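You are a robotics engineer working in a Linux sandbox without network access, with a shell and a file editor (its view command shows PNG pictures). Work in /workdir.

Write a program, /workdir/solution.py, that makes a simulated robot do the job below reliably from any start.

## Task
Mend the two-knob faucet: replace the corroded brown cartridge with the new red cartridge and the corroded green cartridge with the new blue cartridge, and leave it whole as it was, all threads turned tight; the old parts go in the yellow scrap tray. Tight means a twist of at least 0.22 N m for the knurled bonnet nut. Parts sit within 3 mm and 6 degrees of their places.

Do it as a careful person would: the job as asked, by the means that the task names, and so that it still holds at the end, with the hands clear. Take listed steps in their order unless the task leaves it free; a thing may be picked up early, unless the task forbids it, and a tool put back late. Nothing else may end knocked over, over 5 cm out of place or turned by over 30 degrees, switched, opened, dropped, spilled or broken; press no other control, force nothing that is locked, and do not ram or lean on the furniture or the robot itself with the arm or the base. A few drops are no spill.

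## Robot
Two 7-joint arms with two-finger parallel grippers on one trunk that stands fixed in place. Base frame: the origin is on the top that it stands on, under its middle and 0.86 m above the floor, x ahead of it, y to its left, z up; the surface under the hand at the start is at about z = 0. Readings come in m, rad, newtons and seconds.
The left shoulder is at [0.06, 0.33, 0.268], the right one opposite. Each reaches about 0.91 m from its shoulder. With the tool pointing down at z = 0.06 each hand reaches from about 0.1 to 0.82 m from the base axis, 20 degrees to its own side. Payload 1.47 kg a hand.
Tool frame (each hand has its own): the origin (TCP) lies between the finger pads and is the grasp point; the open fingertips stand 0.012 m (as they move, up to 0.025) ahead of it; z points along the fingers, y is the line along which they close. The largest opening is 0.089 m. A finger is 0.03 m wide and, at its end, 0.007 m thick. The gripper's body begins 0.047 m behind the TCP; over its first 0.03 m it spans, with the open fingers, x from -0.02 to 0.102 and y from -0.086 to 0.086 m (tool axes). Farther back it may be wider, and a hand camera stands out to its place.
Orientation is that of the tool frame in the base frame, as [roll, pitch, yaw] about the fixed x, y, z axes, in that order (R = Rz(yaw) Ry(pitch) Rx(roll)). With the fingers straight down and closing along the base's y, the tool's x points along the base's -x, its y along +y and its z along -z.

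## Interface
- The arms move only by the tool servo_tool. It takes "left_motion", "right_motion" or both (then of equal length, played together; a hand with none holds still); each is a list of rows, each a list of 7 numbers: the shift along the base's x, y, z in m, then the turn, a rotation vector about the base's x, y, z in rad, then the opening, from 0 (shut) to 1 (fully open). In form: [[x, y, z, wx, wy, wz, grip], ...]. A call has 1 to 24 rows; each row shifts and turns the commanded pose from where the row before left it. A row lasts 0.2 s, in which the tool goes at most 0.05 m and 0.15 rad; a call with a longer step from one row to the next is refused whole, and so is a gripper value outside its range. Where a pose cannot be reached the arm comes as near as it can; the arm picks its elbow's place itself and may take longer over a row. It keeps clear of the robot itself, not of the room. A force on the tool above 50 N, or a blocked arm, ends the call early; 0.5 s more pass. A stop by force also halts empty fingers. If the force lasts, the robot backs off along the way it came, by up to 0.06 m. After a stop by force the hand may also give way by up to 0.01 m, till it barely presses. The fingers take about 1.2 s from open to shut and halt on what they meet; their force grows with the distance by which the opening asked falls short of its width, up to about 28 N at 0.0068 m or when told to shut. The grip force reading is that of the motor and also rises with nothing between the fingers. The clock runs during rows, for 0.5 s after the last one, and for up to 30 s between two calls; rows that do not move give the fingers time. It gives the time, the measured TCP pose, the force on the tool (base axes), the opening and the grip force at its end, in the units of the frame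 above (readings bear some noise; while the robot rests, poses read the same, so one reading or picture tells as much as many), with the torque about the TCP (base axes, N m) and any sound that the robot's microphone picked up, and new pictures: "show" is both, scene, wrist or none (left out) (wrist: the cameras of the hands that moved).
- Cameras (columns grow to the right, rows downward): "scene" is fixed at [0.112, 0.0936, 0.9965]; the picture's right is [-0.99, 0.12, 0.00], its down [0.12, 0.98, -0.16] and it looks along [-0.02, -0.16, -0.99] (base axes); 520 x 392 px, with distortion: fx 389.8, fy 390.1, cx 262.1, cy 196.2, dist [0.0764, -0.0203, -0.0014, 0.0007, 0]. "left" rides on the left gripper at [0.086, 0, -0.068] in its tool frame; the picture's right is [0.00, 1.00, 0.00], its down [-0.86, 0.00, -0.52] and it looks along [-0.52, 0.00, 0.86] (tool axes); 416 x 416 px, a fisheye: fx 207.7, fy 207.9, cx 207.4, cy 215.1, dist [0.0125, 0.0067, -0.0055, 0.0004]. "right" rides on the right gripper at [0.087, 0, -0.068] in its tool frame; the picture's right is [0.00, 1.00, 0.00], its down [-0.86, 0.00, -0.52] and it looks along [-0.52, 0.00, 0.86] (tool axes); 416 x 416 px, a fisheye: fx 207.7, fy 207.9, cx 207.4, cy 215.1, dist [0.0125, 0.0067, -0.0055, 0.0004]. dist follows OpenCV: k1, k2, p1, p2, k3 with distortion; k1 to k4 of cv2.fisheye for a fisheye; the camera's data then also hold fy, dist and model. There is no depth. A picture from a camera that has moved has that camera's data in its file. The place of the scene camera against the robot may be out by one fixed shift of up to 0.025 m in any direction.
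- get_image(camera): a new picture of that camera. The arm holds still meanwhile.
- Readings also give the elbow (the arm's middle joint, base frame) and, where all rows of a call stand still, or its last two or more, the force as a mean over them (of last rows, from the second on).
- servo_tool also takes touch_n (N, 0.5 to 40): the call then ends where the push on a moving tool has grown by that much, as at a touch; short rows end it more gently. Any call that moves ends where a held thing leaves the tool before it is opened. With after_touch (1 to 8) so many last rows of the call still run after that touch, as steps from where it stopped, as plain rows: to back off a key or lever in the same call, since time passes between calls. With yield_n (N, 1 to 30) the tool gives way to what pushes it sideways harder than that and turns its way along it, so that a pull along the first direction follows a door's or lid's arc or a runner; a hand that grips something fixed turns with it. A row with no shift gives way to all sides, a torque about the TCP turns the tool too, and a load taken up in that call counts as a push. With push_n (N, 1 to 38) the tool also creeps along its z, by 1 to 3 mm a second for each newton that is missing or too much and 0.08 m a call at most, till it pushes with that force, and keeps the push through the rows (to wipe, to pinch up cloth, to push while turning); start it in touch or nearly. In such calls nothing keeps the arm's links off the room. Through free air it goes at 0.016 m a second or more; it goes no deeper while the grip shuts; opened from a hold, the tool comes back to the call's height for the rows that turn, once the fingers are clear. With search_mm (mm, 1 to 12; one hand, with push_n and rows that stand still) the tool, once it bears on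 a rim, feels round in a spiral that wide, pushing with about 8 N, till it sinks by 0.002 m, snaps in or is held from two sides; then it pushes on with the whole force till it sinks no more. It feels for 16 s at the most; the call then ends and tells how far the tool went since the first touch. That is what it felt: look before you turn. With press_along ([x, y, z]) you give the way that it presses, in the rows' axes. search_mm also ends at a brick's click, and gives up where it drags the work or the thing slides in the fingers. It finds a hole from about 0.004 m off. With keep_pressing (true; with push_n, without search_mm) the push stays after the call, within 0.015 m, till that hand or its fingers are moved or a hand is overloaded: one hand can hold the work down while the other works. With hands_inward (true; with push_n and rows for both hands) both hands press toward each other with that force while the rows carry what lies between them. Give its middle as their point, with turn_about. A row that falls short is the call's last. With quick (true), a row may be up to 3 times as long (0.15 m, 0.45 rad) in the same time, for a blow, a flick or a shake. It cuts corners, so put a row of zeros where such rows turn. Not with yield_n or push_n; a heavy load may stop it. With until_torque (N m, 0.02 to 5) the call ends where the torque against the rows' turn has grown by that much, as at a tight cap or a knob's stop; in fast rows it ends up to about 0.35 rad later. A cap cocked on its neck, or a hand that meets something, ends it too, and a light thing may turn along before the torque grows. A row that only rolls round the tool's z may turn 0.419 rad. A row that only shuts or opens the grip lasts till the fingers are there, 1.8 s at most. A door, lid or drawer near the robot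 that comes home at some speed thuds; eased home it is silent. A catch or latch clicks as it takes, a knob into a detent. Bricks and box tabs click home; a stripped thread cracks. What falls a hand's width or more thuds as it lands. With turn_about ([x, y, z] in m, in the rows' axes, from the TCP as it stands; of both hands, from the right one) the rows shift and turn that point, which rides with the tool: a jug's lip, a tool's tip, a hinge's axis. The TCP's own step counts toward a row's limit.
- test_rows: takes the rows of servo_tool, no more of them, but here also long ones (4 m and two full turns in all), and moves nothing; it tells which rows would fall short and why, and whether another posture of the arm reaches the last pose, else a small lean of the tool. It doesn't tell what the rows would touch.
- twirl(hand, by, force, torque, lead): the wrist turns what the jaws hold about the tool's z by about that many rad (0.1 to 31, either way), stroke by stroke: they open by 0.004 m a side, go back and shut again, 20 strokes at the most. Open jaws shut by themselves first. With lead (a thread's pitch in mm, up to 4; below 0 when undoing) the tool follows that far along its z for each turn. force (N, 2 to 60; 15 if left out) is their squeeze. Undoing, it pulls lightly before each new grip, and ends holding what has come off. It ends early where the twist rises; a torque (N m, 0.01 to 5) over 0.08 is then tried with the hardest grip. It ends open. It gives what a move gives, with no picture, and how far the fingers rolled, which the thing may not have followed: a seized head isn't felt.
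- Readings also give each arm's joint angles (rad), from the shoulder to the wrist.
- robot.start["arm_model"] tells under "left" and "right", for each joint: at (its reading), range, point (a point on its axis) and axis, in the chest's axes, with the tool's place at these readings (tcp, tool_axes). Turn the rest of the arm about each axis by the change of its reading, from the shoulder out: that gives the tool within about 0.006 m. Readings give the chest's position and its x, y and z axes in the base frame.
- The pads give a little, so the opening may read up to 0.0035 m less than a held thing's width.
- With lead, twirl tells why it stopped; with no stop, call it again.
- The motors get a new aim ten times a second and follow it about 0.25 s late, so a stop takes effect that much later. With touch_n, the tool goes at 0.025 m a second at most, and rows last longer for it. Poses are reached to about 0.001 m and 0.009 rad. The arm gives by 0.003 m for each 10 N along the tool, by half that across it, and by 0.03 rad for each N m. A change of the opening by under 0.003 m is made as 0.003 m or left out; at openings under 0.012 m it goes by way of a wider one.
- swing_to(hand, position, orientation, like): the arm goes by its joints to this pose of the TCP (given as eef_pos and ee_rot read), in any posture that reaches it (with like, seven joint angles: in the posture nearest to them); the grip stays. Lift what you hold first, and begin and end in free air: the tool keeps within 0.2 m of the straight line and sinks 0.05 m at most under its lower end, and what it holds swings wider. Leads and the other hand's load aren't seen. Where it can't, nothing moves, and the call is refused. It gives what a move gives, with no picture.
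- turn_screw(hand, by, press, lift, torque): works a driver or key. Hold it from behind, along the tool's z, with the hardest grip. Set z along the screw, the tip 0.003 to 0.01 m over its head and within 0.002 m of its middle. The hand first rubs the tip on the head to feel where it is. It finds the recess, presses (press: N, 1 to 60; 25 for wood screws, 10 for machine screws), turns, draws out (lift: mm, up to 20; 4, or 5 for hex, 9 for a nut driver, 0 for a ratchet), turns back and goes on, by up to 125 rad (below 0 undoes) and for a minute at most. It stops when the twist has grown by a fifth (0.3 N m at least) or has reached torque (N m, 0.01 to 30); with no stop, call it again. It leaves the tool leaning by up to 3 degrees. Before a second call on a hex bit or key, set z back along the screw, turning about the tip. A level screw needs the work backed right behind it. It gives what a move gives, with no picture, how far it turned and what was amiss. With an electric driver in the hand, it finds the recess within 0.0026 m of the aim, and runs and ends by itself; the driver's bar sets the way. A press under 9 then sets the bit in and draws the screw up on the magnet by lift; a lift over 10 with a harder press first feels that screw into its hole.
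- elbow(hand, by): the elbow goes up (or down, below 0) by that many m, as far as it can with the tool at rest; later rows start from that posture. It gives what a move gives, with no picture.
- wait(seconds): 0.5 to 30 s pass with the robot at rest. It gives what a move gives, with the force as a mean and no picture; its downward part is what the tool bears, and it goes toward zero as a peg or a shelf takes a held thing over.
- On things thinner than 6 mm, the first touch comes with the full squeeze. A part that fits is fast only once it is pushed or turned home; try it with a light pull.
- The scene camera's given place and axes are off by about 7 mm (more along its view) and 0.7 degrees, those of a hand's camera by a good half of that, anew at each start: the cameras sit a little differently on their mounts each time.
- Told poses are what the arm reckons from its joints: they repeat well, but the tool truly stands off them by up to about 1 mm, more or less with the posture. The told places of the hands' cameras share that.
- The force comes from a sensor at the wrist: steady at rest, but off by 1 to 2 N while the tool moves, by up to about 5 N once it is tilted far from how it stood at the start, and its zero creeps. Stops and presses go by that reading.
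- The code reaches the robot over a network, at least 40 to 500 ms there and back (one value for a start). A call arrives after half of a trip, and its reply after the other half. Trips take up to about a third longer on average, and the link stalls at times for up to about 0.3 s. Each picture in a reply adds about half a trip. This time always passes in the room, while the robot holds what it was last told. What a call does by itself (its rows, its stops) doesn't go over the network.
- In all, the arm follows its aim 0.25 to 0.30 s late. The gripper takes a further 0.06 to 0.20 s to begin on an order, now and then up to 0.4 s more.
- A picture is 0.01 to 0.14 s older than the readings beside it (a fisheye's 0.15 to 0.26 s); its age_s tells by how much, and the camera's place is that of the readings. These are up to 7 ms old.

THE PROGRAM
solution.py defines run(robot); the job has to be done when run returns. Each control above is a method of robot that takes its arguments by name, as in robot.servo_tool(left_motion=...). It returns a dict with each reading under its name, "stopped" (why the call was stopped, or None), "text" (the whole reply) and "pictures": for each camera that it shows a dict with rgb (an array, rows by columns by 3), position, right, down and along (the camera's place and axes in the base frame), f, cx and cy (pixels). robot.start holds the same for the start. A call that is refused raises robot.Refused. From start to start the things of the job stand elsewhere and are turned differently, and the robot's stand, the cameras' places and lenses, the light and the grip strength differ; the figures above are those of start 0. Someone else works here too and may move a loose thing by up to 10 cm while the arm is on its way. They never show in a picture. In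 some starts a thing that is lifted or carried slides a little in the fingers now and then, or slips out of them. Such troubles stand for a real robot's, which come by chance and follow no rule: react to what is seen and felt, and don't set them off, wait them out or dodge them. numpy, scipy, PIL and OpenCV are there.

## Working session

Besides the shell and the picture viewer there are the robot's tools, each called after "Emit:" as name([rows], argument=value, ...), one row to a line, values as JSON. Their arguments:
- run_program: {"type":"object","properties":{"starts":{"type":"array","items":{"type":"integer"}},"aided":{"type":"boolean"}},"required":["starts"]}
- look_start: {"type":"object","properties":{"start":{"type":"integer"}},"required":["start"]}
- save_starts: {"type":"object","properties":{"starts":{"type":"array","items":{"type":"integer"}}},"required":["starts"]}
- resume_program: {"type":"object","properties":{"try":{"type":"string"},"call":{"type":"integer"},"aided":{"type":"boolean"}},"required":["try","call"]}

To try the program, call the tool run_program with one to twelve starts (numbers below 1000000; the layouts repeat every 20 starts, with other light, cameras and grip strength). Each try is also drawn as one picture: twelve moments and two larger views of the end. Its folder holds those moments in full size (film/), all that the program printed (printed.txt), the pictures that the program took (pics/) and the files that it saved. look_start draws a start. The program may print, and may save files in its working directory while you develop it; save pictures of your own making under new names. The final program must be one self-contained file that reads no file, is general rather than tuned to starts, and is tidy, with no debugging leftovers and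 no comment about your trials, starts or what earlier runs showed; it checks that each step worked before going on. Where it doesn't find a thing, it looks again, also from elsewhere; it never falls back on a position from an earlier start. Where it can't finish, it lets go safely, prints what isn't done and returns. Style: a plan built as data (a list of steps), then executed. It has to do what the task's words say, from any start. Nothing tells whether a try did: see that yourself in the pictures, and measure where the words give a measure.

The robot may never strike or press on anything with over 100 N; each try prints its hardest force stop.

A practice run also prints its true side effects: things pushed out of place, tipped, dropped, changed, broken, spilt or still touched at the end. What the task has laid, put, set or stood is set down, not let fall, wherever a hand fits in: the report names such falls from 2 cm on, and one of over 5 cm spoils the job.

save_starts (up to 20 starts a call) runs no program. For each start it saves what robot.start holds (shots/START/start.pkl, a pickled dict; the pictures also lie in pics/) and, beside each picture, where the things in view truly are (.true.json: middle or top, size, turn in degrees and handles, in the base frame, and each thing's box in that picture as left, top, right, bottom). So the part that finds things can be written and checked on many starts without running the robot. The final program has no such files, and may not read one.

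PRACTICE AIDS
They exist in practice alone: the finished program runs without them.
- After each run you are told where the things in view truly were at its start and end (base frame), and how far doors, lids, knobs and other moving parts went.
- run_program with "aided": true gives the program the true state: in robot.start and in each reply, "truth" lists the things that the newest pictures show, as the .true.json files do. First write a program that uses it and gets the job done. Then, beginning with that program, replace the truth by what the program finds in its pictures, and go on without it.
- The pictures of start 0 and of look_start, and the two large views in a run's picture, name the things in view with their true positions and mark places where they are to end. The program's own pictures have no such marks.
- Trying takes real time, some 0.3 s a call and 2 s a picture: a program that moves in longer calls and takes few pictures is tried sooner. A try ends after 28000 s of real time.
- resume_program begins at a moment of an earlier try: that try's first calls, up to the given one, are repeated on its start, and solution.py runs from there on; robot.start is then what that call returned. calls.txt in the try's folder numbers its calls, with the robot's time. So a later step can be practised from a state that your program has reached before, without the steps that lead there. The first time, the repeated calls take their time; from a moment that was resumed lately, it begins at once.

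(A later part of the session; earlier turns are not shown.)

```bash
cd /workdir && cat src/2_view* src/3_things*
```

```text
# ---------------------------------------------------------------- pictures

def ramp(value, middle, width):
    return np.clip((value - middle) / width, -1, 1)


# From -1 (not at all) to 1 (fully), given red, green and blue as shares of the brightest of them.
COLOURS = {
    "red": lambda r, g, b: ramp(r - g - abs(g - b), 0.3, 0.2),
    "blue": lambda r, g, b: ramp(b - np.maximum(r, g), 0.17, 0.2),
    "green": lambda r, g, b: np.minimum(ramp(g - r, 0.12, 0.15), ramp(g - b, 0.08, 0.08)),
    "white": lambda r, g, b: ramp(np.minimum(np.minimum(r, g), b), 0.62, 0.15).clip(-0.4),
    "stem": lambda r, g, b: np.minimum(ramp(b, 0.3, -0.1), ramp(g, 0.4, 0.1)).clip(-0.4),
    "brass": lambda r, g, b: ramp(g - b, 0.40, 0.08),
    "yellow": lambda r, g, b: np.minimum(ramp(g - b, 0.45, 0.12), ramp(g - r, -0.25, 0.06)),
    "brown": lambda r, g, b: np.minimum(ramp(r - g, 0.27, 0.08), ramp(b - g, -0.27, 0.08)),
}

# A convex piece of a thing: it shows its colour (weight above 0), only hides what is behind it (0),
# or is a border in which the colour must not go on (below 0).
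Mark = namedtuple("Mark", "points colour weight")


class View:
    """A picture from a hand's fisheye camera, whose mounting error is given in the tool's axes."""

    def __init__(self, picture, tool, error=np.zeros(6), gains=np.ones(3)):
        self.picture, self.tool, self.gains = picture, tool, gains
        self.focal, self.middle = vec(picture["f"], picture["fy"]), vec(picture["cx"], picture["cy"])
        self.bend = [*picture["dist"][::-1], 1]
        self.origin = np.array(picture["position"]) + tool @ error[:3]
        self.axes = np.array([picture["right"], picture["down"], picture["along"]]) @ spun(tool @ error[3:]).T
        self.size = np.array(picture["rgb"].shape[1::-1])
        self.maps = {}

    def project(self, points):
        """The pixels of points."""
        local = (points - self.origin) @ self.axes.T
        off = np.hypot(local[..., 0], local[..., 1]) + 1e-9
        angle = np.minimum(np.arctan2(off, local[..., 2]), 1.5)
        return local[..., :2] * (angle * np.polyval(self.bend, angle ** 2) / off)[..., None] * self.focal + self.middle

    def on_level(self, pixel, z):
        """The point at this height, or the points at these heights, that a pixel shows."""
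        plane = (pixel - self.middle) / self.focal
        off = angle = np.linalg.norm(plane) + 1e-9
        for _ in range(5):
            angle = off / np.polyval(self.bend, angle ** 2)
        ray = vec(*(plane / off * math.sin(angle)), math.cos(angle)) @ self.axes
        return self.origin + np.multiply.outer(z - self.origin[2], ray / min(ray[2], -0.05))

    def shows(self, points):
        """Whether points lie in the clear part of the picture, ahead of the fingers."""
        pixels = self.project(points)
        return (np.linalg.norm(pixels - self.middle, axis=-1) < 195) & (pixels[..., 1] < self.middle[1] + 80)

    def sample(self, image, points):
        """The values of an image of this view where it shows the points."""
        pixels = np.clip(np.round(self.project(points)).astype(int), 0, self.size - 1)
        return image[pixels[..., 1], pixels[..., 0]]

    def shade(self, colour):
        """How much each pixel has of a colour."""
        if colour not in self.maps:
            rgb = (self.picture["rgb"] * self.gains).astype(np.float32)
            bright = rgb.max(2)
            if colour == "dark":
                closed = cv2.morphologyEx(bright, cv2.MORPH_CLOSE, np.ones((35, 35), np.uint8))
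                self.maps[colour] = ramp(-bright / (closed + 10), -0.55, 0.25)
            else:
                shares = np.moveaxis(rgb, 2, 0) / (bright + 10)
                self.maps[colour] = COLOURS[colour](*shares) * np.clip((bright - 22) / 25, 0, 1)
        return self.maps[colour]

    def has(self, colour, point, reach):
        """Whether a colour shows within this reach of a point."""
        return self.sample(self.shade(colour), point + reach * block(*[(-0.015, 0.015)] * 3) / 0.015).max() > 0.2

    def blobs(self, colour):
        """The middles and areas of the patches of a colour."""
        _, _, stats, middles = cv2.connectedComponentsWithStats((self.shade(colour) > 0.2).astype(np.uint8))
        return [(middle, area) for middle, area in zip(middles[1:], stats[1:, cv2.CC_STAT_AREA]) if area >= 6]

    def match(self, marks, pose):
        """Paint the marks at a pose, near ones first; give the pixels that bear them out, and all their pixels."""
        free = np.ones(self.size[::-1], np.float32)
        score = area = 0.0
        placed = [(pose(mark.points), mark) for mark in marks]
        placed.sort(key=lambda item: (item[1].weight < 0, np.linalg.norm(item[0].mean(0) - self.origin)))
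        for points, mark in placed:
            hull = cv2.convexHull(self.project(points).astype(np.float32))[:, 0]
            left, top = np.maximum(hull.min(0), 0).astype(int)
            right, bottom = np.minimum(hull.max(0) + 2, self.size).astype(int)
            if len(hull) < 3 or right <= left or bottom <= top:
                continue
            edges = np.roll(hull, -1, 0) - hull
            edges /= np.hypot(*edges.T)[:, None] + 1e-9
            across = edges[:, 1:] * (hull[:, :1] - np.arange(left, right, dtype=np.float32))
            along = edges[:, :1] * (np.arange(top, bottom, dtype=np.float32) - hull[:, 1:])
            window = np.s_[top:bottom, left:right]
            painted = np.clip((across[:, None] + along[:, :, None]).min(0) + 0.5, 0, 1) * free[window]
            free[window] -= painted
            if mark.weight:
                shade = self.shade(mark.colour)[window]
                score += mark.weight * float((painted * (shade if mark.weight > 0 else np.maximum(shade, 0))).sum())
                area += max(mark.weight, 0) * float(painted.sum())
        return score, area

    def quality(self, marks, pose):
        """How well the picture bears out the marks at a pose, from -1 to 1."""
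        score, area = self.match(marks, pose)
        return score / (area + 4)


def score(views, marks, pose):
    return sum(view.match(marks, pose)[0] for view in views)


def fit(views, marks, pose, shifts=(AHEAD, LEFT), turns=()):
    """The pose near this one, shifted along and turned about the given axes, that the views bear out best."""
    pivot = pose(np.vstack([mark.points for mark in marks]).mean(0))
    shifts, turns = np.reshape(shifts, (-1, 3)), np.reshape(turns, (-1, 3))

    def moved(x):
        spin = spun(0.06 * x[len(shifts):] @ turns)
        return Pose(pivot + spin @ (pose.pos - pivot) + 0.002 * x[:len(shifts)] @ shifts, spin @ pose.rot)

    count = len(shifts) + len(turns)
    best = minimize(lambda x: -score(views, marks, moved(x)), np.zeros(count), method="Nelder-Mead",
                    options={"initial_simplex": np.vstack([np.zeros(count), np.eye(count)]),
                             "xatol": 0.03, "fatol": 0.1, "maxfev": 60 * count})
    return moved(best.x)


# ---------------------------------------------------------------- the things and their measures

VALVE = 0.051           # from the faucet's middle to each valve; the red side is +y, the spout points to -x
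BOARD_TOP = 0.012
TRAY_FLOOR = 0.004
BOARD_TINT = 1.418, 0.553       # the board's red and blue against its green, in white light
SIDES = {"red": 1, "blue": -1}

# solids and marks are given from the foot; seat: the foot's height when fitted; grip: the TCP's place;
# width: what the jaws read when they hold it; opening: how far they open for it.
Kind = namedtuple("Kind", "name solids marks seat grip width opening")


def disc(radius, z, x=0.0, y=0.0):
    return drum(radius, z, z, x, y)


def knob(colour):
    body = drum(0.0205, 0, 0.032)
    marks = [Mark(disc(0.009, 0.032), colour, 1), Mark(body, colour, -0.5)]
    return Kind("knob", [body], marks, 0.09, vec(0, 0, 0.028), 0.0405, 0.056)


def cartridge(colour, body_colour):
    collar, body, stem = drum(0.0068, 0.027, 0.041), drum(0.0103, 0, 0.027), drum(0.0038, 0.041, 0.06)
    marks = [Mark(collar, colour, 1), Mark(body, body_colour, 0.15), Mark(stem, "stem", 0.4),
             Mark(drum(0.016, 0.015, 0.05), colour, -0.5)]
    return Kind("cartridge", [collar, body, stem], marks, 0.0515, vec(0, 0, 0.0555), 0.0148, 0.038)


def nut():
    body = drum(0.0185, 0, 0.017)
    marks = [Mark(body, "brass", 1), Mark(disc(0.007, 0.017), "brass", 0), Mark(disc(0.026, 0), "brass", -1)]
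    return Kind("nut", [body], marks, 0.0655, vec(0, 0, 0.027), 0.0365, 0.052)


def cover():
    solids = [block((-0.0275, 0.0275), (-0.078, 0.078), (0, 0.045)),
              block((-0.096, 0.012), (-0.011, 0.011), (0.055, 0.104))]
    dot = disc(0.0045, 0) @ turn(LEFT, math.pi / 2)
    marks = [Mark(disc(0.0085, 0.045, 0, side * VALVE), "dark", 1) for side in (1, -1)]
    marks += [Mark(dot + (-0.0275, side * 0.0475, 0.024), colour, 1) for colour, side in SIDES.items()]
    return Kind("cover", solids, marks, 0.044, vec(-0.012, 0, 0.091), 0.0207, 0.045)


def tray():
    box = block((-0.0425, 0.0425), (-0.055, 0.055), (0, 0.022))
    marks = [Mark(box, "yellow", 1), Mark(block((-0.06, 0.06), (-0.072, 0.072), (0, 0)), "yellow", -1)]
    return Kind("tray", [box], marks, None, None, None, None)


# The faucet's body on its pedestal, and the board that carries it and the spares' holder.
BOARD = block((-0.14, 0.06), (-0.27, 0.27), (BOARD_TOP, BOARD_TOP))
FIXTURE = [BOARD, block((-0.036, 0.036), (-0.087, 0.087), (0.045, 0.045)),
           block((-0.006, 0.006), (-VALVE, VALVE), (0.06, 0.06)), disc(0.008, 0.072),
           disc(0.016, 0.076, 0, VALVE), disc(0.016, 0.076, 0, -VALVE),
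           block((-0.132, -0.09), (-0.256, -0.152), (0.027, 0.027))]
PLATE_DOTS = [[Mark(disc(0.0045, 0.044, -0.0228, side * VALVE), colour, 1)] for colour, side in SIDES.items()]

# Room that is left to the neighbouring things: low and tall ones behind the board, the wall's shelf, those at each end.
KEEP_OUT = [block((0.1, 0.5), (-0.9, 0.9), (0.045, 0.045)), block((0.145, 0.5), (-0.9, 0.9), (0.19, 0.19)),
            block((0.235, 0.5), (-0.9, 0.9), (1, 1)), block((-0.14, 0.5), (0.29, 0.9), (0.09, 0.09)),
            block((-0.14, 0.5), (-0.9, -0.445), (0.19, 0.19))]
UNSEEN = [block((0, 0.9), (-0.9, 0.9), (0.2, 0.2)), block((0.49, 0.9), (-0.9, 0.9), (1, 1))]
TRUNK = [disc(0.051, 0.085), block((-0.1, 0.05), (-0.032, 0.032), (1, 1)),
         *(disc(radius, z, 0.06, y) for radius, z in ((0.064, 0.015), (0.05, 1)) for y in (0.33, -0.33))]


class Part:
    """A thing of the job; its place is "seat", "bench", "hand", "tray" or None when it has to be looked for."""

    def __init__(self, name, kind, side=0, place=None):
        self.name, self.kind, self.side, self.place = name, kind, side, place
        self.pose = None
        self.points = np.vstack(kind.solids)


class Relief:
    """The heights of what stands on the table, on a grid."""
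    CELL, CORNER, SIZE = 0.0025, vec(-0.3, -0.9), np.array([480, 720])

    def __init__(self, solids):
        self.grids = {0: np.zeros(self.SIZE[::-1], np.float32)}
        for points in sorted(solids, key=lambda points: points[:, 2].max()):
            cv2.fillConvexPoly(self.grids[0], cv2.convexHull(self.cells(points)), float(points[:, 2].max()))

    def cells(self, points):
        return np.clip(np.round((points[..., :2] - self.CORNER) / self.CELL), 0, self.SIZE - 1).astype(np.int32)

    def under(self, points, margin=0.0):
        """The greatest height within a margin of each point."""
        cells = round(margin / self.CELL)
        if cells not in self.grids:
            kernel = cv2.getStructuringElement(cv2.MORPH_ELLIPSE, (2 * cells + 1,) * 2)
            self.grids[cells] = cv2.dilate(self.grids[0], kernel)
        index = self.cells(points)
        return self.grids[cells][index[..., 1], index[..., 0]]

    def hides(self, point, eye):
        """Whether something stands in the line of sight."""
        line = point + np.outer(np.arange(0.012, 0.2, 0.004), unit(eye - point))
        return bool(np.any(line[:, 2] < self.under(line)))

    def room(self, points, margin):
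        """How far the points stay above what lies within a margin of them."""
        return float((points[:, 2] - self.under(points, margin)).min())
```

```bash
cd /workdir && cat src/4_motion* src/5_find*
```

```text
# ---------------------------------------------------------------- moving among the things

Option = namedtuple("Option", "arm pose cost", defaults=[0.0])


class Bench:
    """Knows where the things are, and moves the hands so that they keep clear of them."""

    def __init__(self, robot):
        self.robot, self.readings = robot, dict(robot.start)
        self.arms = [Arm(robot, self.readings, side) for side in ("right", "left")]
        self.faucet, self.keep_out = None, []
        parts = [Part("cover", cover(), 0, "seat"), Part("tray", tray())]
        for (colour, side), old in zip(SIDES.items(), ("brown", "green")):
            parts += [Part(f"{colour} knob", knob(colour), side, "seat"), Part(f"{colour} nut", nut(), side, "seat"),
                      Part(f"{old} cartridge", cartridge(old, old), side, "seat"),
                      Part(f"{colour} cartridge", cartridge(colour, "white"), side)]
        self.parts = {part.name: part for part in parts}

    def seat(self, part):
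        """The pose of a part when it is fitted."""
        return self.faucet @ upright((0, part.side * VALVE, part.kind.seat))

    def set_faucet(self, pose):
        """Note where the faucet stands; what is fitted to it goes along."""
        self.faucet, self.keep_out = pose, self.keep_out or list(map(pose, KEEP_OUT))
        for part in self.parts.values():
            if part.place == "seat":
                part.pose = self.seat(part)

    def solids(self, but=()):
        """The shapes of the faucet and of the parts whose places are known."""
        return [*map(self.faucet, FIXTURE), *(part.pose(solid) for part in self.parts.values() for solid in part.kind.solids
                                              if part.place in ("seat", "bench", "tray") and part not in but)]

    def relief(self, but=()):
        return Relief(TRUNK + (self.keep_out + self.solids(but) if self.faucet else UNSEEN))

    def other(self, arm):
        return self.arms[arm is self.arms[0]]

    def strain(self, arm, pose, hand, relief):
        """How awkward a pose is; infinite where the hand would touch something or the arm cannot take it."""
        points = pose(hand)
        if relief.room(points, 0.0025) < 0.001:
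            return math.inf
        posture = arm.chain.posture(pose)
        if posture is None or arm.chain.margin(posture) < 0.1:
            return math.inf
        cramped = sum(relief.room(points, margin) < 0.001 for margin in (0.005, 0.01, 0.015))
        stretched = max(0.0, apart(pose.pos, arm.chain.points[0]) - 0.45)
        return 4 * max(0.0, 0.5 - arm.chain.margin(posture)) + 0.5 * cramped + 5 * stretched

    def route(self, arm, corners, goal, winding, relief):
        """Poses that lead by way of the corners to the goal, just high enough to pass over everything."""
        body = hand_points(max(arm.gap, arm.asked_gap))
        if arm.load:
            body = np.vstack([body, arm.load_pose(arm.load.points)])
        start, spin = arm.aim, rotvec(goal.rot @ arm.aim.rot.T)
        stops = [(start.pos, 0), *zip(corners, (0, 1)), (goal.pos, 1)]
        sweep = np.linalg.norm(spin + winding * math.tau * UP)
        samples = [(start.pos, 0)]
        for (here, begun), (there, ended) in zip(stops, stops[1:]):
            count = 3 * max(1, math.ceil(apart(here, there) / 0.04), math.ceil((ended - begun) * sweep / 0.14))
            samples += [(here + (there - here) * k / count, begun + (ended - begun) * k / count)
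                        for k in range(1, count + 1)]
        poses = [Pose(pos, turn(UP, share * winding * math.tau) @ spun(share * spin) @ start.rot)
                 for pos, share in samples]
        ends = [min(apart(pose.pos, end.pos) + 0.1 * angle_between(pose.rot, end.rot) for end in (start, goal))
                for pose in poses]
        need = np.array([pose.pos[2] + max(0.0, 0.012 - relief.room(pose(body), min(0.0125, 0.002 + 0.2 * way)))
                         for pose, way in zip(poses, ends)])
        if need.max() > 0.6:
            return None
        need = np.array([need[max(0, k - 2):k + 3].max() for k in range(0, len(poses), 3)])
        need = np.minimum(np.maximum.accumulate(need), np.maximum.accumulate(need[::-1])[::-1])
        return [Pose(at_height(pose.pos, z), pose.rot) for pose, z in zip(poses[::3], need)] + [goal]

    def travel(self, arm, goal, then=()):
        """Go to a pose from which the poses in then are in reach; False, without a move, where there is no way."""
        self.raise_elbow(arm)
        relief = self.relief()
        detour = [vec(max(pos[0], 0.26), *pos[1:]) for pos in (arm.aim.pos, goal.pos)]
        for corners in ([], detour):
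            for winding in (0, 1, -1):
                poses = self.route(arm, corners, goal, winding, relief)
                if poses is None:
                    continue
                checked = [*poses[:-1][::max(2, math.ceil(len(poses) / 18))], goal, *then]
                if arm.chain.follows(arm.joints, checked) and arm.can_pass(checked):
                    self.expect_arrival(arm, arm.path(poses), goal)
                    return True
        return False

    def expect_arrival(self, arm, reply, goal):
        self.check_load(arm)
        if np.linalg.norm(arm.pos - goal.pos) > 0.006 or angle_between(arm.rot, goal.rot) > 0.06:
            raise Trouble(f"the {arm.side} hand did not get through: {reply['stopped'] or 'out of reach'}")

    def check_load(self, arm):
        """Make sure that the hand still holds its part."""
        part = arm.load
        if part and arm.gap < arm.load_gap - 0.004:
            part.pose, part.place, arm.load = arm.pose @ arm.load_pose, None, None
            if apart(part.pose.pos, self.seat(part).pos) < 0.006:
                part.pose, part.place = self.seat(part), "seat"
            raise Trouble(f"the {part.name} slipped out of the fingers")

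    def raise_elbow(self, arm):
        """Bring a sunken elbow back up."""
        posture = arm.chain.posture(arm.pose)
        if posture is not None:
            sunk = arm.chain.forward(posture)[1][3, 2] - arm.readings[arm.side + "_elbow"][2]
            if sunk > 0.06:
                with suppress(self.robot.Refused):
                    arm.call("elbow", hand=arm.side, by=float(sunk))

    def reach(self, options, hover=0.0, gap=None, but=()):
        """Bring a hand over the least awkward of these poses, the other hand out of its way; give that option."""
        relief, hand = self.relief(but), hand_points(options[0].arm.gap if gap is None else gap)
        queue = [(option.cost + 0.15 * angle_between(option.pose.rot, option.arm.aim.rot) + 0.6 * option.arm.resting,
                  index, False) for index, option in enumerate(options)]
        heapq.heapify(queue)
        while queue and queue[0][0] < math.inf:
            cost, index, weighed = heapq.heappop(queue)
            option = options[index]
            if not weighed:
                heapq.heappush(queue, (cost + self.strain(option.arm, option.pose, hand, relief), index, True))
                continue
            self.rest(self.other(option.arm))
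            if gap is not None and not option.arm.load:
                option.arm.asked_gap = gap
            if self.travel(option.arm, option.pose.raised(hover), [option.pose]):
                return option
        raise Trouble("no hand finds a way there")

    def rest(self, arm):
        """Take a hand out to its side."""
        arm.resting = arm.resting or any(self.travel(arm, Pose(vec(0.33, arm.sign * 0.44, 0.3), down(arm.sign * yaw)))
                                         for yaw in (1.4, 2.2, -2.6))

    def look(self, pos, yaw=0.0, arms=None):
        """A view from a hand at about this place, turned by about this yaw."""
        busy = [arm for arm in self.arms if arm.load]
        shifts = ((0, 0, 0), (0, 0, 0.06), (0.08, 0, 0.06), (-0.08, 0, 0.12))
        options = [Option(arm, Pose(pos + shift, down(yaw + off)), abs(off) + 12 * np.linalg.norm(shift))
                   for arm in busy or arms or self.arms for shift in shifts for off in around(8)]
        return self.reach(options).arm.view()


# ---------------------------------------------------------------- finding the things

def pair_poses(view, left, right):
    """The level poses that put two marks, which differ only in y, on blobs of their colours."""
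    (x, y, z), spacing = left.points.mean(0), left.points[:, 1].mean() - right.points[:, 1].mean()
    return lambda level: [
        upright(at_height(a, level), math.atan2(b[0] - a[0], a[1] - b[1])) @ upright((-x, -y, 0))
        for a in (view.on_level(pixel, level + z) for pixel, _ in view.blobs(left.colour))
        for b in (view.on_level(pixel, level + z) for pixel, _ in view.blobs(right.colour))
        if abs(apart(a, b) - spacing) < 0.008]


def best_views(views, marks, pose, count):
    """The views that bear out the marks at a pose best."""
    return sorted(views, key=lambda view: -view.match(marks, pose)[0])[:count]


def support(views, marks, pose):
    """How well the three best views bear out the marks at a pose."""
    return sum(sorted([0, 0, 0] + [view.quality(marks, pose) for view in views])[-3:]) / 3


def lean(tilt, heading):
    """The axes of a round part whose top leans towards a heading."""
    return turn(UP, heading) @ turn(LEFT, tilt)


class Finder(Bench):
    """Finds the things in the pictures of the hands' cameras."""

    def landmarks(self):
        """Groups of marks that show where the faucet stands, as it is put together now, in its own axes."""
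        if self.parts["cover"].place != "seat":
            return PLATE_DOTS
        groups = []
        for colour, side in SIDES.items():
            if self.parts[f"{colour} knob"].place == "seat":
                groups.append([Mark(disc(0.009, 0.122, 0, side * VALVE), colour, 1)])
            elif self.parts[f"{colour} cartridge"].place == "seat":
                groups.append([Mark(drum(0.0068, 0.089, 0.0925, 0, side * VALVE), colour, 1),
                               Mark(drum(0.0038, 0.0925, 0.1115, 0, side * VALVE), colour, 0)])
        return groups

    def sightings(self, view):
        """The landmarks that a view shows near their expected places: where each belongs, and where it is seen."""
        found = []
        for marks in self.landmarks():
            pose = fit([view], marks, self.faucet)
            if view.quality(marks, pose) > 0.35:
                found.append((marks[0].points.mean(0), pose(marks[0].points.mean(0))))
        return found

    def faucet_in(self, views):
        """The faucet's pose where two of these views agree on it, or None."""
        if len(self.landmarks()) < 2:
            return None
        left, right = (marks[0] for marks in self.landmarks())
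        found = [(view, fit([view], [left, right], pose, turns=[UP]))
                 for view in views for pose in pair_poses(view, left, right)(0.0)]
        agreed = [(min(one.quality([left, right], pose), two.quality([left, right], twin)), pose)
                  for one, pose in found for two, twin in found if apart(one.origin, two.origin) > 0.1
                  and apart(pose.pos, twin.pos) < 0.025 and angle_between(pose.rot, twin.rot) < 0.15]
        quality, pose = max(agreed, key=lambda item: item[0], default=(0, None))
        return pose if quality > 0.25 else None

    def calibrate(self, arm, views):
        """Work out how a hand's camera sits and how it tints, and where the faucet is; give the corrected views."""
        seen = [(view, belongs, view.project(point)) for view in views for belongs, point in self.sightings(view)]
        if len(seen) < 8:
            raise Trouble("the knobs' caps are not seen well enough")

        def faucet(x):
            return self.faucet @ upright((x[6], x[7], 0), x[8])

        def misses(x):
            pixels = [View(view.picture, view.tool, x[:6]).project(faucet(x)(belongs)) - pixel
                      for view, belongs, pixel in seen]
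            return np.concatenate([*pixels, 0.3 * x[:3] / 0.003, 0.3 * x[3:6] / 0.005])

        x = least_squares(misses, np.zeros(9), loss="soft_l1", f_scale=0.5, x_scale=0.003).x
        self.set_faucet(faucet(x))
        wood = self.faucet(block((-0.07, -0.045), (-0.24, 0.14), (BOARD_TOP, BOARD_TOP)))
        r, g, b = np.vstack([view.sample(view.picture["rgb"], wood) for view in views]).T + 1.0
        arm.camera_error, arm.camera_gains = x[:6], vec(BOARD_TINT[0] / np.median(r / g), 1, BOARD_TINT[1] / np.median(b / g))
        return [View(view.picture, view.tool, arm.camera_error, arm.camera_gains) for view in views]

    def sight_faucet(self):
        """Measure anew where the faucet stands, as the board may have shifted."""
        for height in (0.19, 0.24, 0.3, 0.19):
            views = [self.look(self.faucet((0.02, side * 0.06, height))) for side in (1, -1)]
            seen = [sighting for view in views for sighting in self.sightings(view)]
            if len(seen) >= 2:
                belongs, found = (np.array(points) for points in zip(*seen))
                found = self.faucet.inverse()(found)
                spread = belongs[:, 1] - belongs[:, 1].mean()
                change = upright((0, 0, 0), -(spread @ found[:, 0]) / (spread @ spread + 1e-4))
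                return self.set_faucet(self.faucet @ upright(at_height((found - change(belongs)).mean(0), 0)) @ change)
            self.set_faucet(self.faucet_in(views) or self.faucet)
        raise Trouble("the faucet is not seen")

    def levels_at(self, point):
        """The heights of the surfaces on which something at about this place may rest."""
        heights = Relief(list(map(self.faucet, FIXTURE))).under(point + disc(0.015, 0))
        levels = {round(float(z), 3) for z in heights} | ({BOARD_TOP} if heights.any() else set())
        tray = self.parts["tray"]
        if tray.place and np.all(np.abs(tray.pose.inverse()(point)[:2]) < tray.points.max(0)[:2]):
            levels.add(tray.pose.pos[2] + TRAY_FLOOR)
        return levels

    def clues(self, part, views):
        """Points at which several views show a blob of the part's main colour and about its size."""
        key = part.kind.marks[0]
        size = np.ptp(key.points, axis=0).max()
        taken = [other.pose(mark.points.mean(0)) for other in self.parts.values() for mark in other.kind.marks
                 if other is not part and other.place and mark.colour == key.colour and mark.weight == 1]
        blocking = Relief(self.solids(but=[part, self.parts["tray"]]))
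        heights, clues = np.arange(0.004, 0.13, 0.004), []
        for view in views:
            for pixel, area in view.blobs(key.colour):
                line = view.on_level(pixel, heights)
                share = area / (size * view.focal[0] / np.linalg.norm(line[4] - view.origin)) ** 2
                if 0.1 < share < 2.0:
                    votes = sum(np.maximum(other.sample(other.shade(key.colour), line), 0) for other in views)
                    point = line[votes >= 0.85 * votes.max()].mean(0)
                    x, y, _ = self.faucet.inverse()(point)
                    if (x < 0.2 and abs(y) < 0.57 and not blocking.hides(point, view.origin)
                            and all(np.linalg.norm(point - spot) > 0.012 for spot in taken)):
                        clues.append(point)
        found = []
        while clues and len(found) < 6:
            near = np.linalg.norm(np.array(clues)[:, None] - np.array(clues), axis=2) < 0.6 * size
            group = near[near.sum(1).argmax()]
            if group.sum() < 2:
                break
            found.append(np.median(np.array(clues)[group], axis=0))
            clues = [clue for clue, used in zip(clues, group) if not used]
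        return found

    def stances(self, part, views, point, level):
        """The ways in which a part may rest on a level, with its main mark in the line of sight of a point."""
        marks, middle = part.kind.marks, part.kind.marks[0].points.mean(0)
        pixel = views[0].project(point)
        if part.kind.name == "tray":
            rough = [upright(at_height(point, level), yaw / 2) for yaw in around(6)]
            pose = max(rough, key=lambda pose: score(views, marks, pose))
            yield fit(views, marks, fit(views, marks, pose, 4 * np.eye(3)[:2], [3 * UP]), turns=[UP])
            return
        for tilt in (0, 0.9, math.pi / 2) if part.kind.name == "cartridge" else (0,):
            rots = [lean(tilt, heading) for heading in around(12)] if tilt else [np.eye(3)]
            rough = [Pose(views[0].on_level(pixel, level - ((part.points - middle) @ rot[2]).min()) - rot @ middle, rot)
                     for rot in rots]
            pose = max(rough, key=lambda pose: score(views, marks, pose))
            if tilt == 0.9:
                pose = fit(views, marks, pose, np.eye(3), [UP, pose.rot[:, 1]])
                pose = pose.raised(level - pose(part.points)[:, 2].min())
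            if abs(pose.tilt - tilt) < 0.5:
                yield fit(views, marks, pose, turns=[UP] if tilt else [])

    def poses_for(self, part, views):
        """Poses of a part that the views suggest."""
        marks = part.kind.marks
        if part.kind.name == "cover":
            rough = [pose for view in views for pair in (marks[:2], marks[2:]) for level in (0.0, BOARD_TOP, 0.044)
                     for pose in pair_poses(view, *pair)(level)]
            rough.sort(key=lambda pose: -support(views, marks, pose))
            return [fit(best_views(views, marks, pose, 4), marks, pose, turns=[UP]) for pose in rough[:4]]
        poses, blocking = [], Relief(self.solids(but=[part, self.parts["tray"]]))
        for point in self.clues(part, views):
            near = [view for view in views if view.shows(point) and view.has(marks[0].colour, point, 0.008)
                    and not blocking.hides(point, view.origin)]
            near = sorted(near, key=lambda view: np.linalg.norm(view.origin - point))[:5]
            if len(near) >= 2:
                stances = [pose for level in self.levels_at(point) for pose in self.stances(part, near, point, level)]
                poses.append(max(stances, key=lambda pose: score(near, marks, pose)))
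        return poses

    def ranked(self, part, views):
        """The poses of a part that the views bear out, best first."""
        rated = [(support(views, part.kind.marks, pose), pose) for pose in self.poses_for(part, views)]
        return [pose for rating, pose in sorted(rated, key=lambda item: -item[0]) if rating > 0.2]

    def views_from(self, places, arms=None):
        """Views from those of these places and yaws that a hand can reach."""
        views = []
        for pos, yaw in places:
            with suppress(Trouble):
                views.append(self.look(pos, yaw, arms))
        return views

    def sweep(self, side, yaw=0.0):
        """Places and yaws from which one half of the bench is seen."""
        return [(self.faucet((x, side * y, 0.27)), side * yaw)
                for x, y in ((0.09, 0.32), (-0.06, 0.32), (-0.06, 0.11), (0.09, 0.11))]

    def guesses(self, part):
        """Where a part may be: where it was last, then wherever sweeps over the bench suggest."""
        if part.pose:
            yield part.pose
        for yaw in (0.0, 1.6):
            yield from self.ranked(part, self.views_from(self.sweep(1, yaw) + self.sweep(-1, yaw)[::-1]))[:3]

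    def locate(self, part):
        """Look for a loose part, and measure its pose from close by."""
        part.place = None
        for guess in self.guesses(part):
            for _ in range(3):
                middle = guess(part.kind.marks[0].points.mean(0))
                over = vec(max(middle[0], 0.19), middle[1], 0.17 + 0.07 * (part.kind.name in ("cover", "tray")))
                poses = self.ranked(part, self.views_from([(over, yaw) for yaw in (-1.6, 0, 1.6)]))
                if not poses:
                    break
                guess, moved = poses[0], apart(poses[0].pos, guess.pos)
                if moved < 0.04:
                    part.pose, part.place = guess, "bench"
                    return
        raise Trouble(f"the {part.name} is not found")

    def confirm(self, arm, part):
        """Check in a fresh view that a part is where it is thought to be, and refine its pose."""
        view, marks = arm.view(), part.kind.marks
        turns = [UP] if part.kind.name in ("cover", "tray") or part.pose.tilt > 0.3 else []
        pose = fit([view], marks, part.pose, turns=turns)
        if view.quality(marks, pose) < 0.15 or apart(pose.pos, part.pose.pos) > 0.012:
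            return False
        part.pose = pose
        return True

    def find_faucet(self):
        """Find the faucet, from the first pictures or else from more views; give each hand's views."""
        views = {arm: [View(self.robot.start["pictures"][arm.side], arm.rot)] for arm in self.arms}
        for arm in self.arms:
            arm.move(Pose(vec(min(arm.pos[0], 0.3), arm.pos[1], max(arm.pos[2], 0.3)), arm.rot))
        right = self.arms[0]
        for x, y in ((0.33, -0.06), (0.33, 0.1), (0.26, -0.2), (0.26, 0), (0.26, 0.2), (0.38, 0), (0.33, -0.3), (0.33, 0.3)):
            pose = self.faucet_in(sum(views.values(), []))
            if pose:
                self.set_faucet(pose)
                return views
            views[right] += self.views_from([(vec(x, y, 0.33), 0.0)], [right])
        raise Trouble("the faucet is not found")

    def survey(self):
        """Find the faucet, get to know both cameras, and find the tray and the new cartridges."""
        own, views = self.find_faucet(), []
        for arm in self.arms[::-1]:
            near = [(self.faucet((0, -arm.sign * y * VALVE, z)), -arm.sign * quarters * math.pi / 2)
                    for y, z, quarters in ((0, 0.3, 1), (-1, 0.19, 1), (0, 0.3, -1), (1, 0.19, -1), (1, 0.19, 0),
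                                           (-1, 0.19, 0), (0, 0.3, 0))]
            views += self.calibrate(arm, own[arm] + self.views_from(self.sweep(arm.sign) + near, [arm]))
        for part in self.parts.values():
            if part.place is None:
                part.pose = next(iter(self.ranked(part, views)), None)
                self.locate(part)
```

```bash
cd /workdir && cat src/6_handle*
```

```text
# ---------------------------------------------------------------- taking up and putting down

HOVER = 0.045

# Grips on the body of a lying cartridge: the hand's slant towards the stem, its roll, and a cost.
# Those that cost nothing can stand it up at once; the others can only lay it down somewhere handier.
SIDE_GRIPS = [(slant, roll, 0 if slant > least else 3) for roll, least in ((math.pi, 0.42), (0, 0.92))
              for slant in np.arange(-0.65, 1.2, 0.1)]


def side_grip(slant, roll):
    """The tool's pose in the axes of a lying cartridge, with the fingertips just clear of the surface."""
    rot = turn(LEFT, slant - math.pi / 2) @ down(roll)
    tips = vec(0.0078 - 0.015 * abs(math.sin(slant)), 0, 0.005 + 0.015 * math.cos(slant))
    return Pose(tips - 0.025 * rot[:, 2], rot)


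def top_grip(part, yaw):
    return Pose(part.kind.grip, down(yaw))


class Handler(Finder):
    """Takes parts up and puts them down."""

    def grips(self, part, arms):
        """The ways to take a part as it stands or lies."""
        if part.pose.tilt > 0.3:
            grips = [(side_grip(slant, roll), cost) for slant, roll, cost in SIDE_GRIPS]
        elif part.kind.name == "cover":
            grips = [(top_grip(part, yaw), 0) for yaw in (0, math.pi)]
        else:
            grips = [(top_grip(part, yaw), (part.kind.name == "knob") * abs(math.cos(yaw))) for yaw in around(24)]
        return [Option(arm, part.pose @ grip, cost) for arm in arms for grip, cost in grips]

    def lower_around(self, arm, part, pose):
        """Lower the open fingers to a pose round a part."""
        arm.move(Pose(at_height(pose.pos, min(arm.aim.pos[2], pose.pos[2] + HOVER)), pose.rot))
        arm.trim()
        if arm.move(pose, touch_n=5)["stopped"]:
            if arm.pos[2] > pose.pos[2] + 0.004:
                raise Trouble(f"the fingers met something on their way round the {part.name}")
            arm.rise(0.0015)
        else:
            arm.trim()

    def shut_on(self, arm, part, width=None):
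        """Shut the jaws, and check that the part is between them."""
        arm.jaws(0)
        if abs(arm.gap - (width or part.kind.width)) > 0.0065:
            if arm.gap < 0.005 or part.place != "seat":
                part.place = None
            raise Trouble(f"the jaws did not close on the {part.name}")

    def hold(self, arm, part):
        """Note that a part now rides with the hand, midway between the jaws."""
        pos, rot = arm.pose.inverse() @ part.pose
        arm.load, arm.load_pose, arm.load_gap = part, Pose(pos * (1, 0, 1), rot), arm.gap
        part.place = "hand"

    def lift(self, arm, by, **options):
        arm.rise(by, **options)
        self.check_load(arm)

    def holder_of(self, part):
        return next((arm for arm in self.arms if arm.load is part), None)

    def pick(self, part):
        """Take a loose part up, wherever it has got to; give the hand that holds it."""
        for _ in range(4):
            if part.place == "hand":
                return self.holder_of(part)
            if part.place is None:
                self.locate(part)
            arm, pose, _ = self.reach(self.grips(part, self.arms), HOVER, part.kind.opening, but=[part])
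            grip = part.pose.inverse() @ pose
            if not self.confirm(arm, part):
                part.place = None
                continue
            try:
                self.lower_around(arm, part, part.pose @ grip)
            except Trouble:
                part.place = None
                raise
            self.shut_on(arm, part, 0.0205 if part.pose.tilt > 0.3 else None)
            self.hold(arm, part)
            self.lift(arm, 0.02, step=0.01)
            return arm
        raise Trouble(f"the {part.name} is not where it was seen")

    def spots(self, part):
        """Poses at which a part could stand free on the board or the table, with their costs, best first."""
        fitted = [self.faucet(solid + (0, 0, 0.044)) for solid in self.parts["cover"].kind.solids]
        relief = Relief(TRUNK + self.keep_out + self.solids(but=[part]) + fitted)
        clearance = cv2.distanceTransform((relief.grids[0] < 0.02).astype(np.uint8), cv2.DIST_L2, 5) * relief.CELL
        is_cover = part.kind.name == "cover"
        base = block((-0.036, 0.036), (-0.086, 0.086), (0, 0)) if is_cover else disc(part.points[:, 0].max() + 0.012, 0)
        grid = self.faucet(block((-0.2, 0.08), (-0.44, 0.28), (0, 0), pitch=0.01))
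        spots = []
        for yaw in around(4) if is_cover else (0,):
            rot = self.faucet.rot @ turn(UP, yaw)
            ground = relief.under(grid[:, None] + base @ rot.T)
            cells = relief.cells(grid[:, None] + part.points @ rot.T)
            for pos, heights, room in zip(grid, ground, clearance[cells[..., 1], cells[..., 0]].min(1)):
                if np.ptp(heights) == 0 and room > 0.012:
                    cost = (40 * max(0, 0.06 - room) + 20 * max(0, 0.23 - pos[0]) + 0.3 * abs(yaw)
                            + 3 * apart(pos, self.seat(part).pos) + (heights[0] == 0 and not is_cover))
                    spots.append((Pose(at_height(pos, heights[0]), rot), cost))
        chosen = []
        for pose, cost in sorted(spots, key=lambda spot: spot[1]):
            if len(chosen) < 12 and all(apart(pose.pos, other.pos) > 0.035 or pose.rot is not other.rot
                                        for other, _ in chosen):
                chosen.append((pose, cost))
        return chosen

    def lying_places(self, part, spots):
        """Poses in which a cartridge could lie at these spots so that it is easy to stand up, with their costs."""
        relief, hand = self.relief(), hand_points(part.kind.opening)
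        for spot, cost in spots[:6]:
            for heading in around(8):
                pose = Pose(spot.pos, lean(math.pi / 2, heading)) @ upright((-0.0103, 0, -0.0135))
                if relief.room(pose(part.points) + 0.001 * UP, 0.01) > 0:
                    yield pose, 20 + cost + min(self.strain(arm, pose @ side_grip(slant, roll), hand, relief)
                                                for arm in self.arms for slant, roll in ((0.55, math.pi), (1.05, 0)))

    def carry(self, arm, places, hover, but=()):
        """Bring the held part over the handiest of these poses; give the tool's pose for it."""
        options = [Option(arm, pose @ arm.load_pose.inverse(), cost) for pose, cost in places]
        return self.reach(options, hover, arm.load.kind.opening, but).pose

    def set_down(self, arm, pose, place):
        """Lower the held part till it stands, and let go of it."""
        part = arm.load
        arm.move(pose.raised(0.02))
        touched = arm.move(pose.raised(-0.008), touch_n=2.5)["stopped"]
        self.check_load(arm)
        if not touched or arm.pos[2] > pose.pos[2] + 0.014:
            if touched:
                self.keep_out.append(arm.pose(arm.load_pose(part.points)))
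            raise Trouble(f"the {part.name} did not come down on the surface")
        part.pose = Pose(at_height(arm.pos, pose.pos[2]), pose.rot) @ arm.load_pose
        self.let_go(arm, place)

    def let_go(self, arm, place):
        """Open the jaws and rise clear of the part."""
        part, arm.load = arm.load, None
        part.place = place
        arm.jaws(part.kind.opening)
        arm.rise(HOVER, step=0.02)

    def park(self, part):
        """Stand a part that is in a hand, or that has got lost, at a free spot."""
        if part.place is None:
            self.locate(part)
        if part.place != "hand":
            return
        arm, spots = self.holder_of(part), self.spots(part)
        if part.kind.name == "cover":
            places = spots
        else:
            places = [(spot @ upright((0, 0, 0), yaw), cost) for spot, cost in spots for yaw in around(12)]
        if arm.load_pose.rot[2, 2] > -0.95:
            places += self.lying_places(part, spots)
        self.set_down(arm, self.carry(arm, places, 0.025), "bench")
        if not self.confirm(arm, part):
            self.locate(part)

    def stand_up(self, part):
        """Get a cartridge to stand on its foot, where a hand can take it from above."""
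        for _ in range(4):
            self.park(part)
            if part.pose.tilt < 0.3:
                return
            self.pick(part)
        raise Trouble(f"the {part.name} does not stay upright")

    def back_off(self):
        """After trouble, bring both hands up into free air; one that holds nothing loose opens first."""
        for arm in self.arms:
            with suppress(Trouble):
                self.check_load(arm)
            if not arm.load and arm.gap > 0.005:
                arm.jaws(min(FULL_GAP, arm.gap + 0.012))
            if arm.load and apart(arm.pos, self.faucet.pos) < 0.07:
                arm.rise(0.03, step=0.004, yield_n=1.5)
            if arm.pos[2] < 0.16:
                arm.move(Pose(at_height(arm.pos, 0.16), arm.aim.rot), step=0.02)
```

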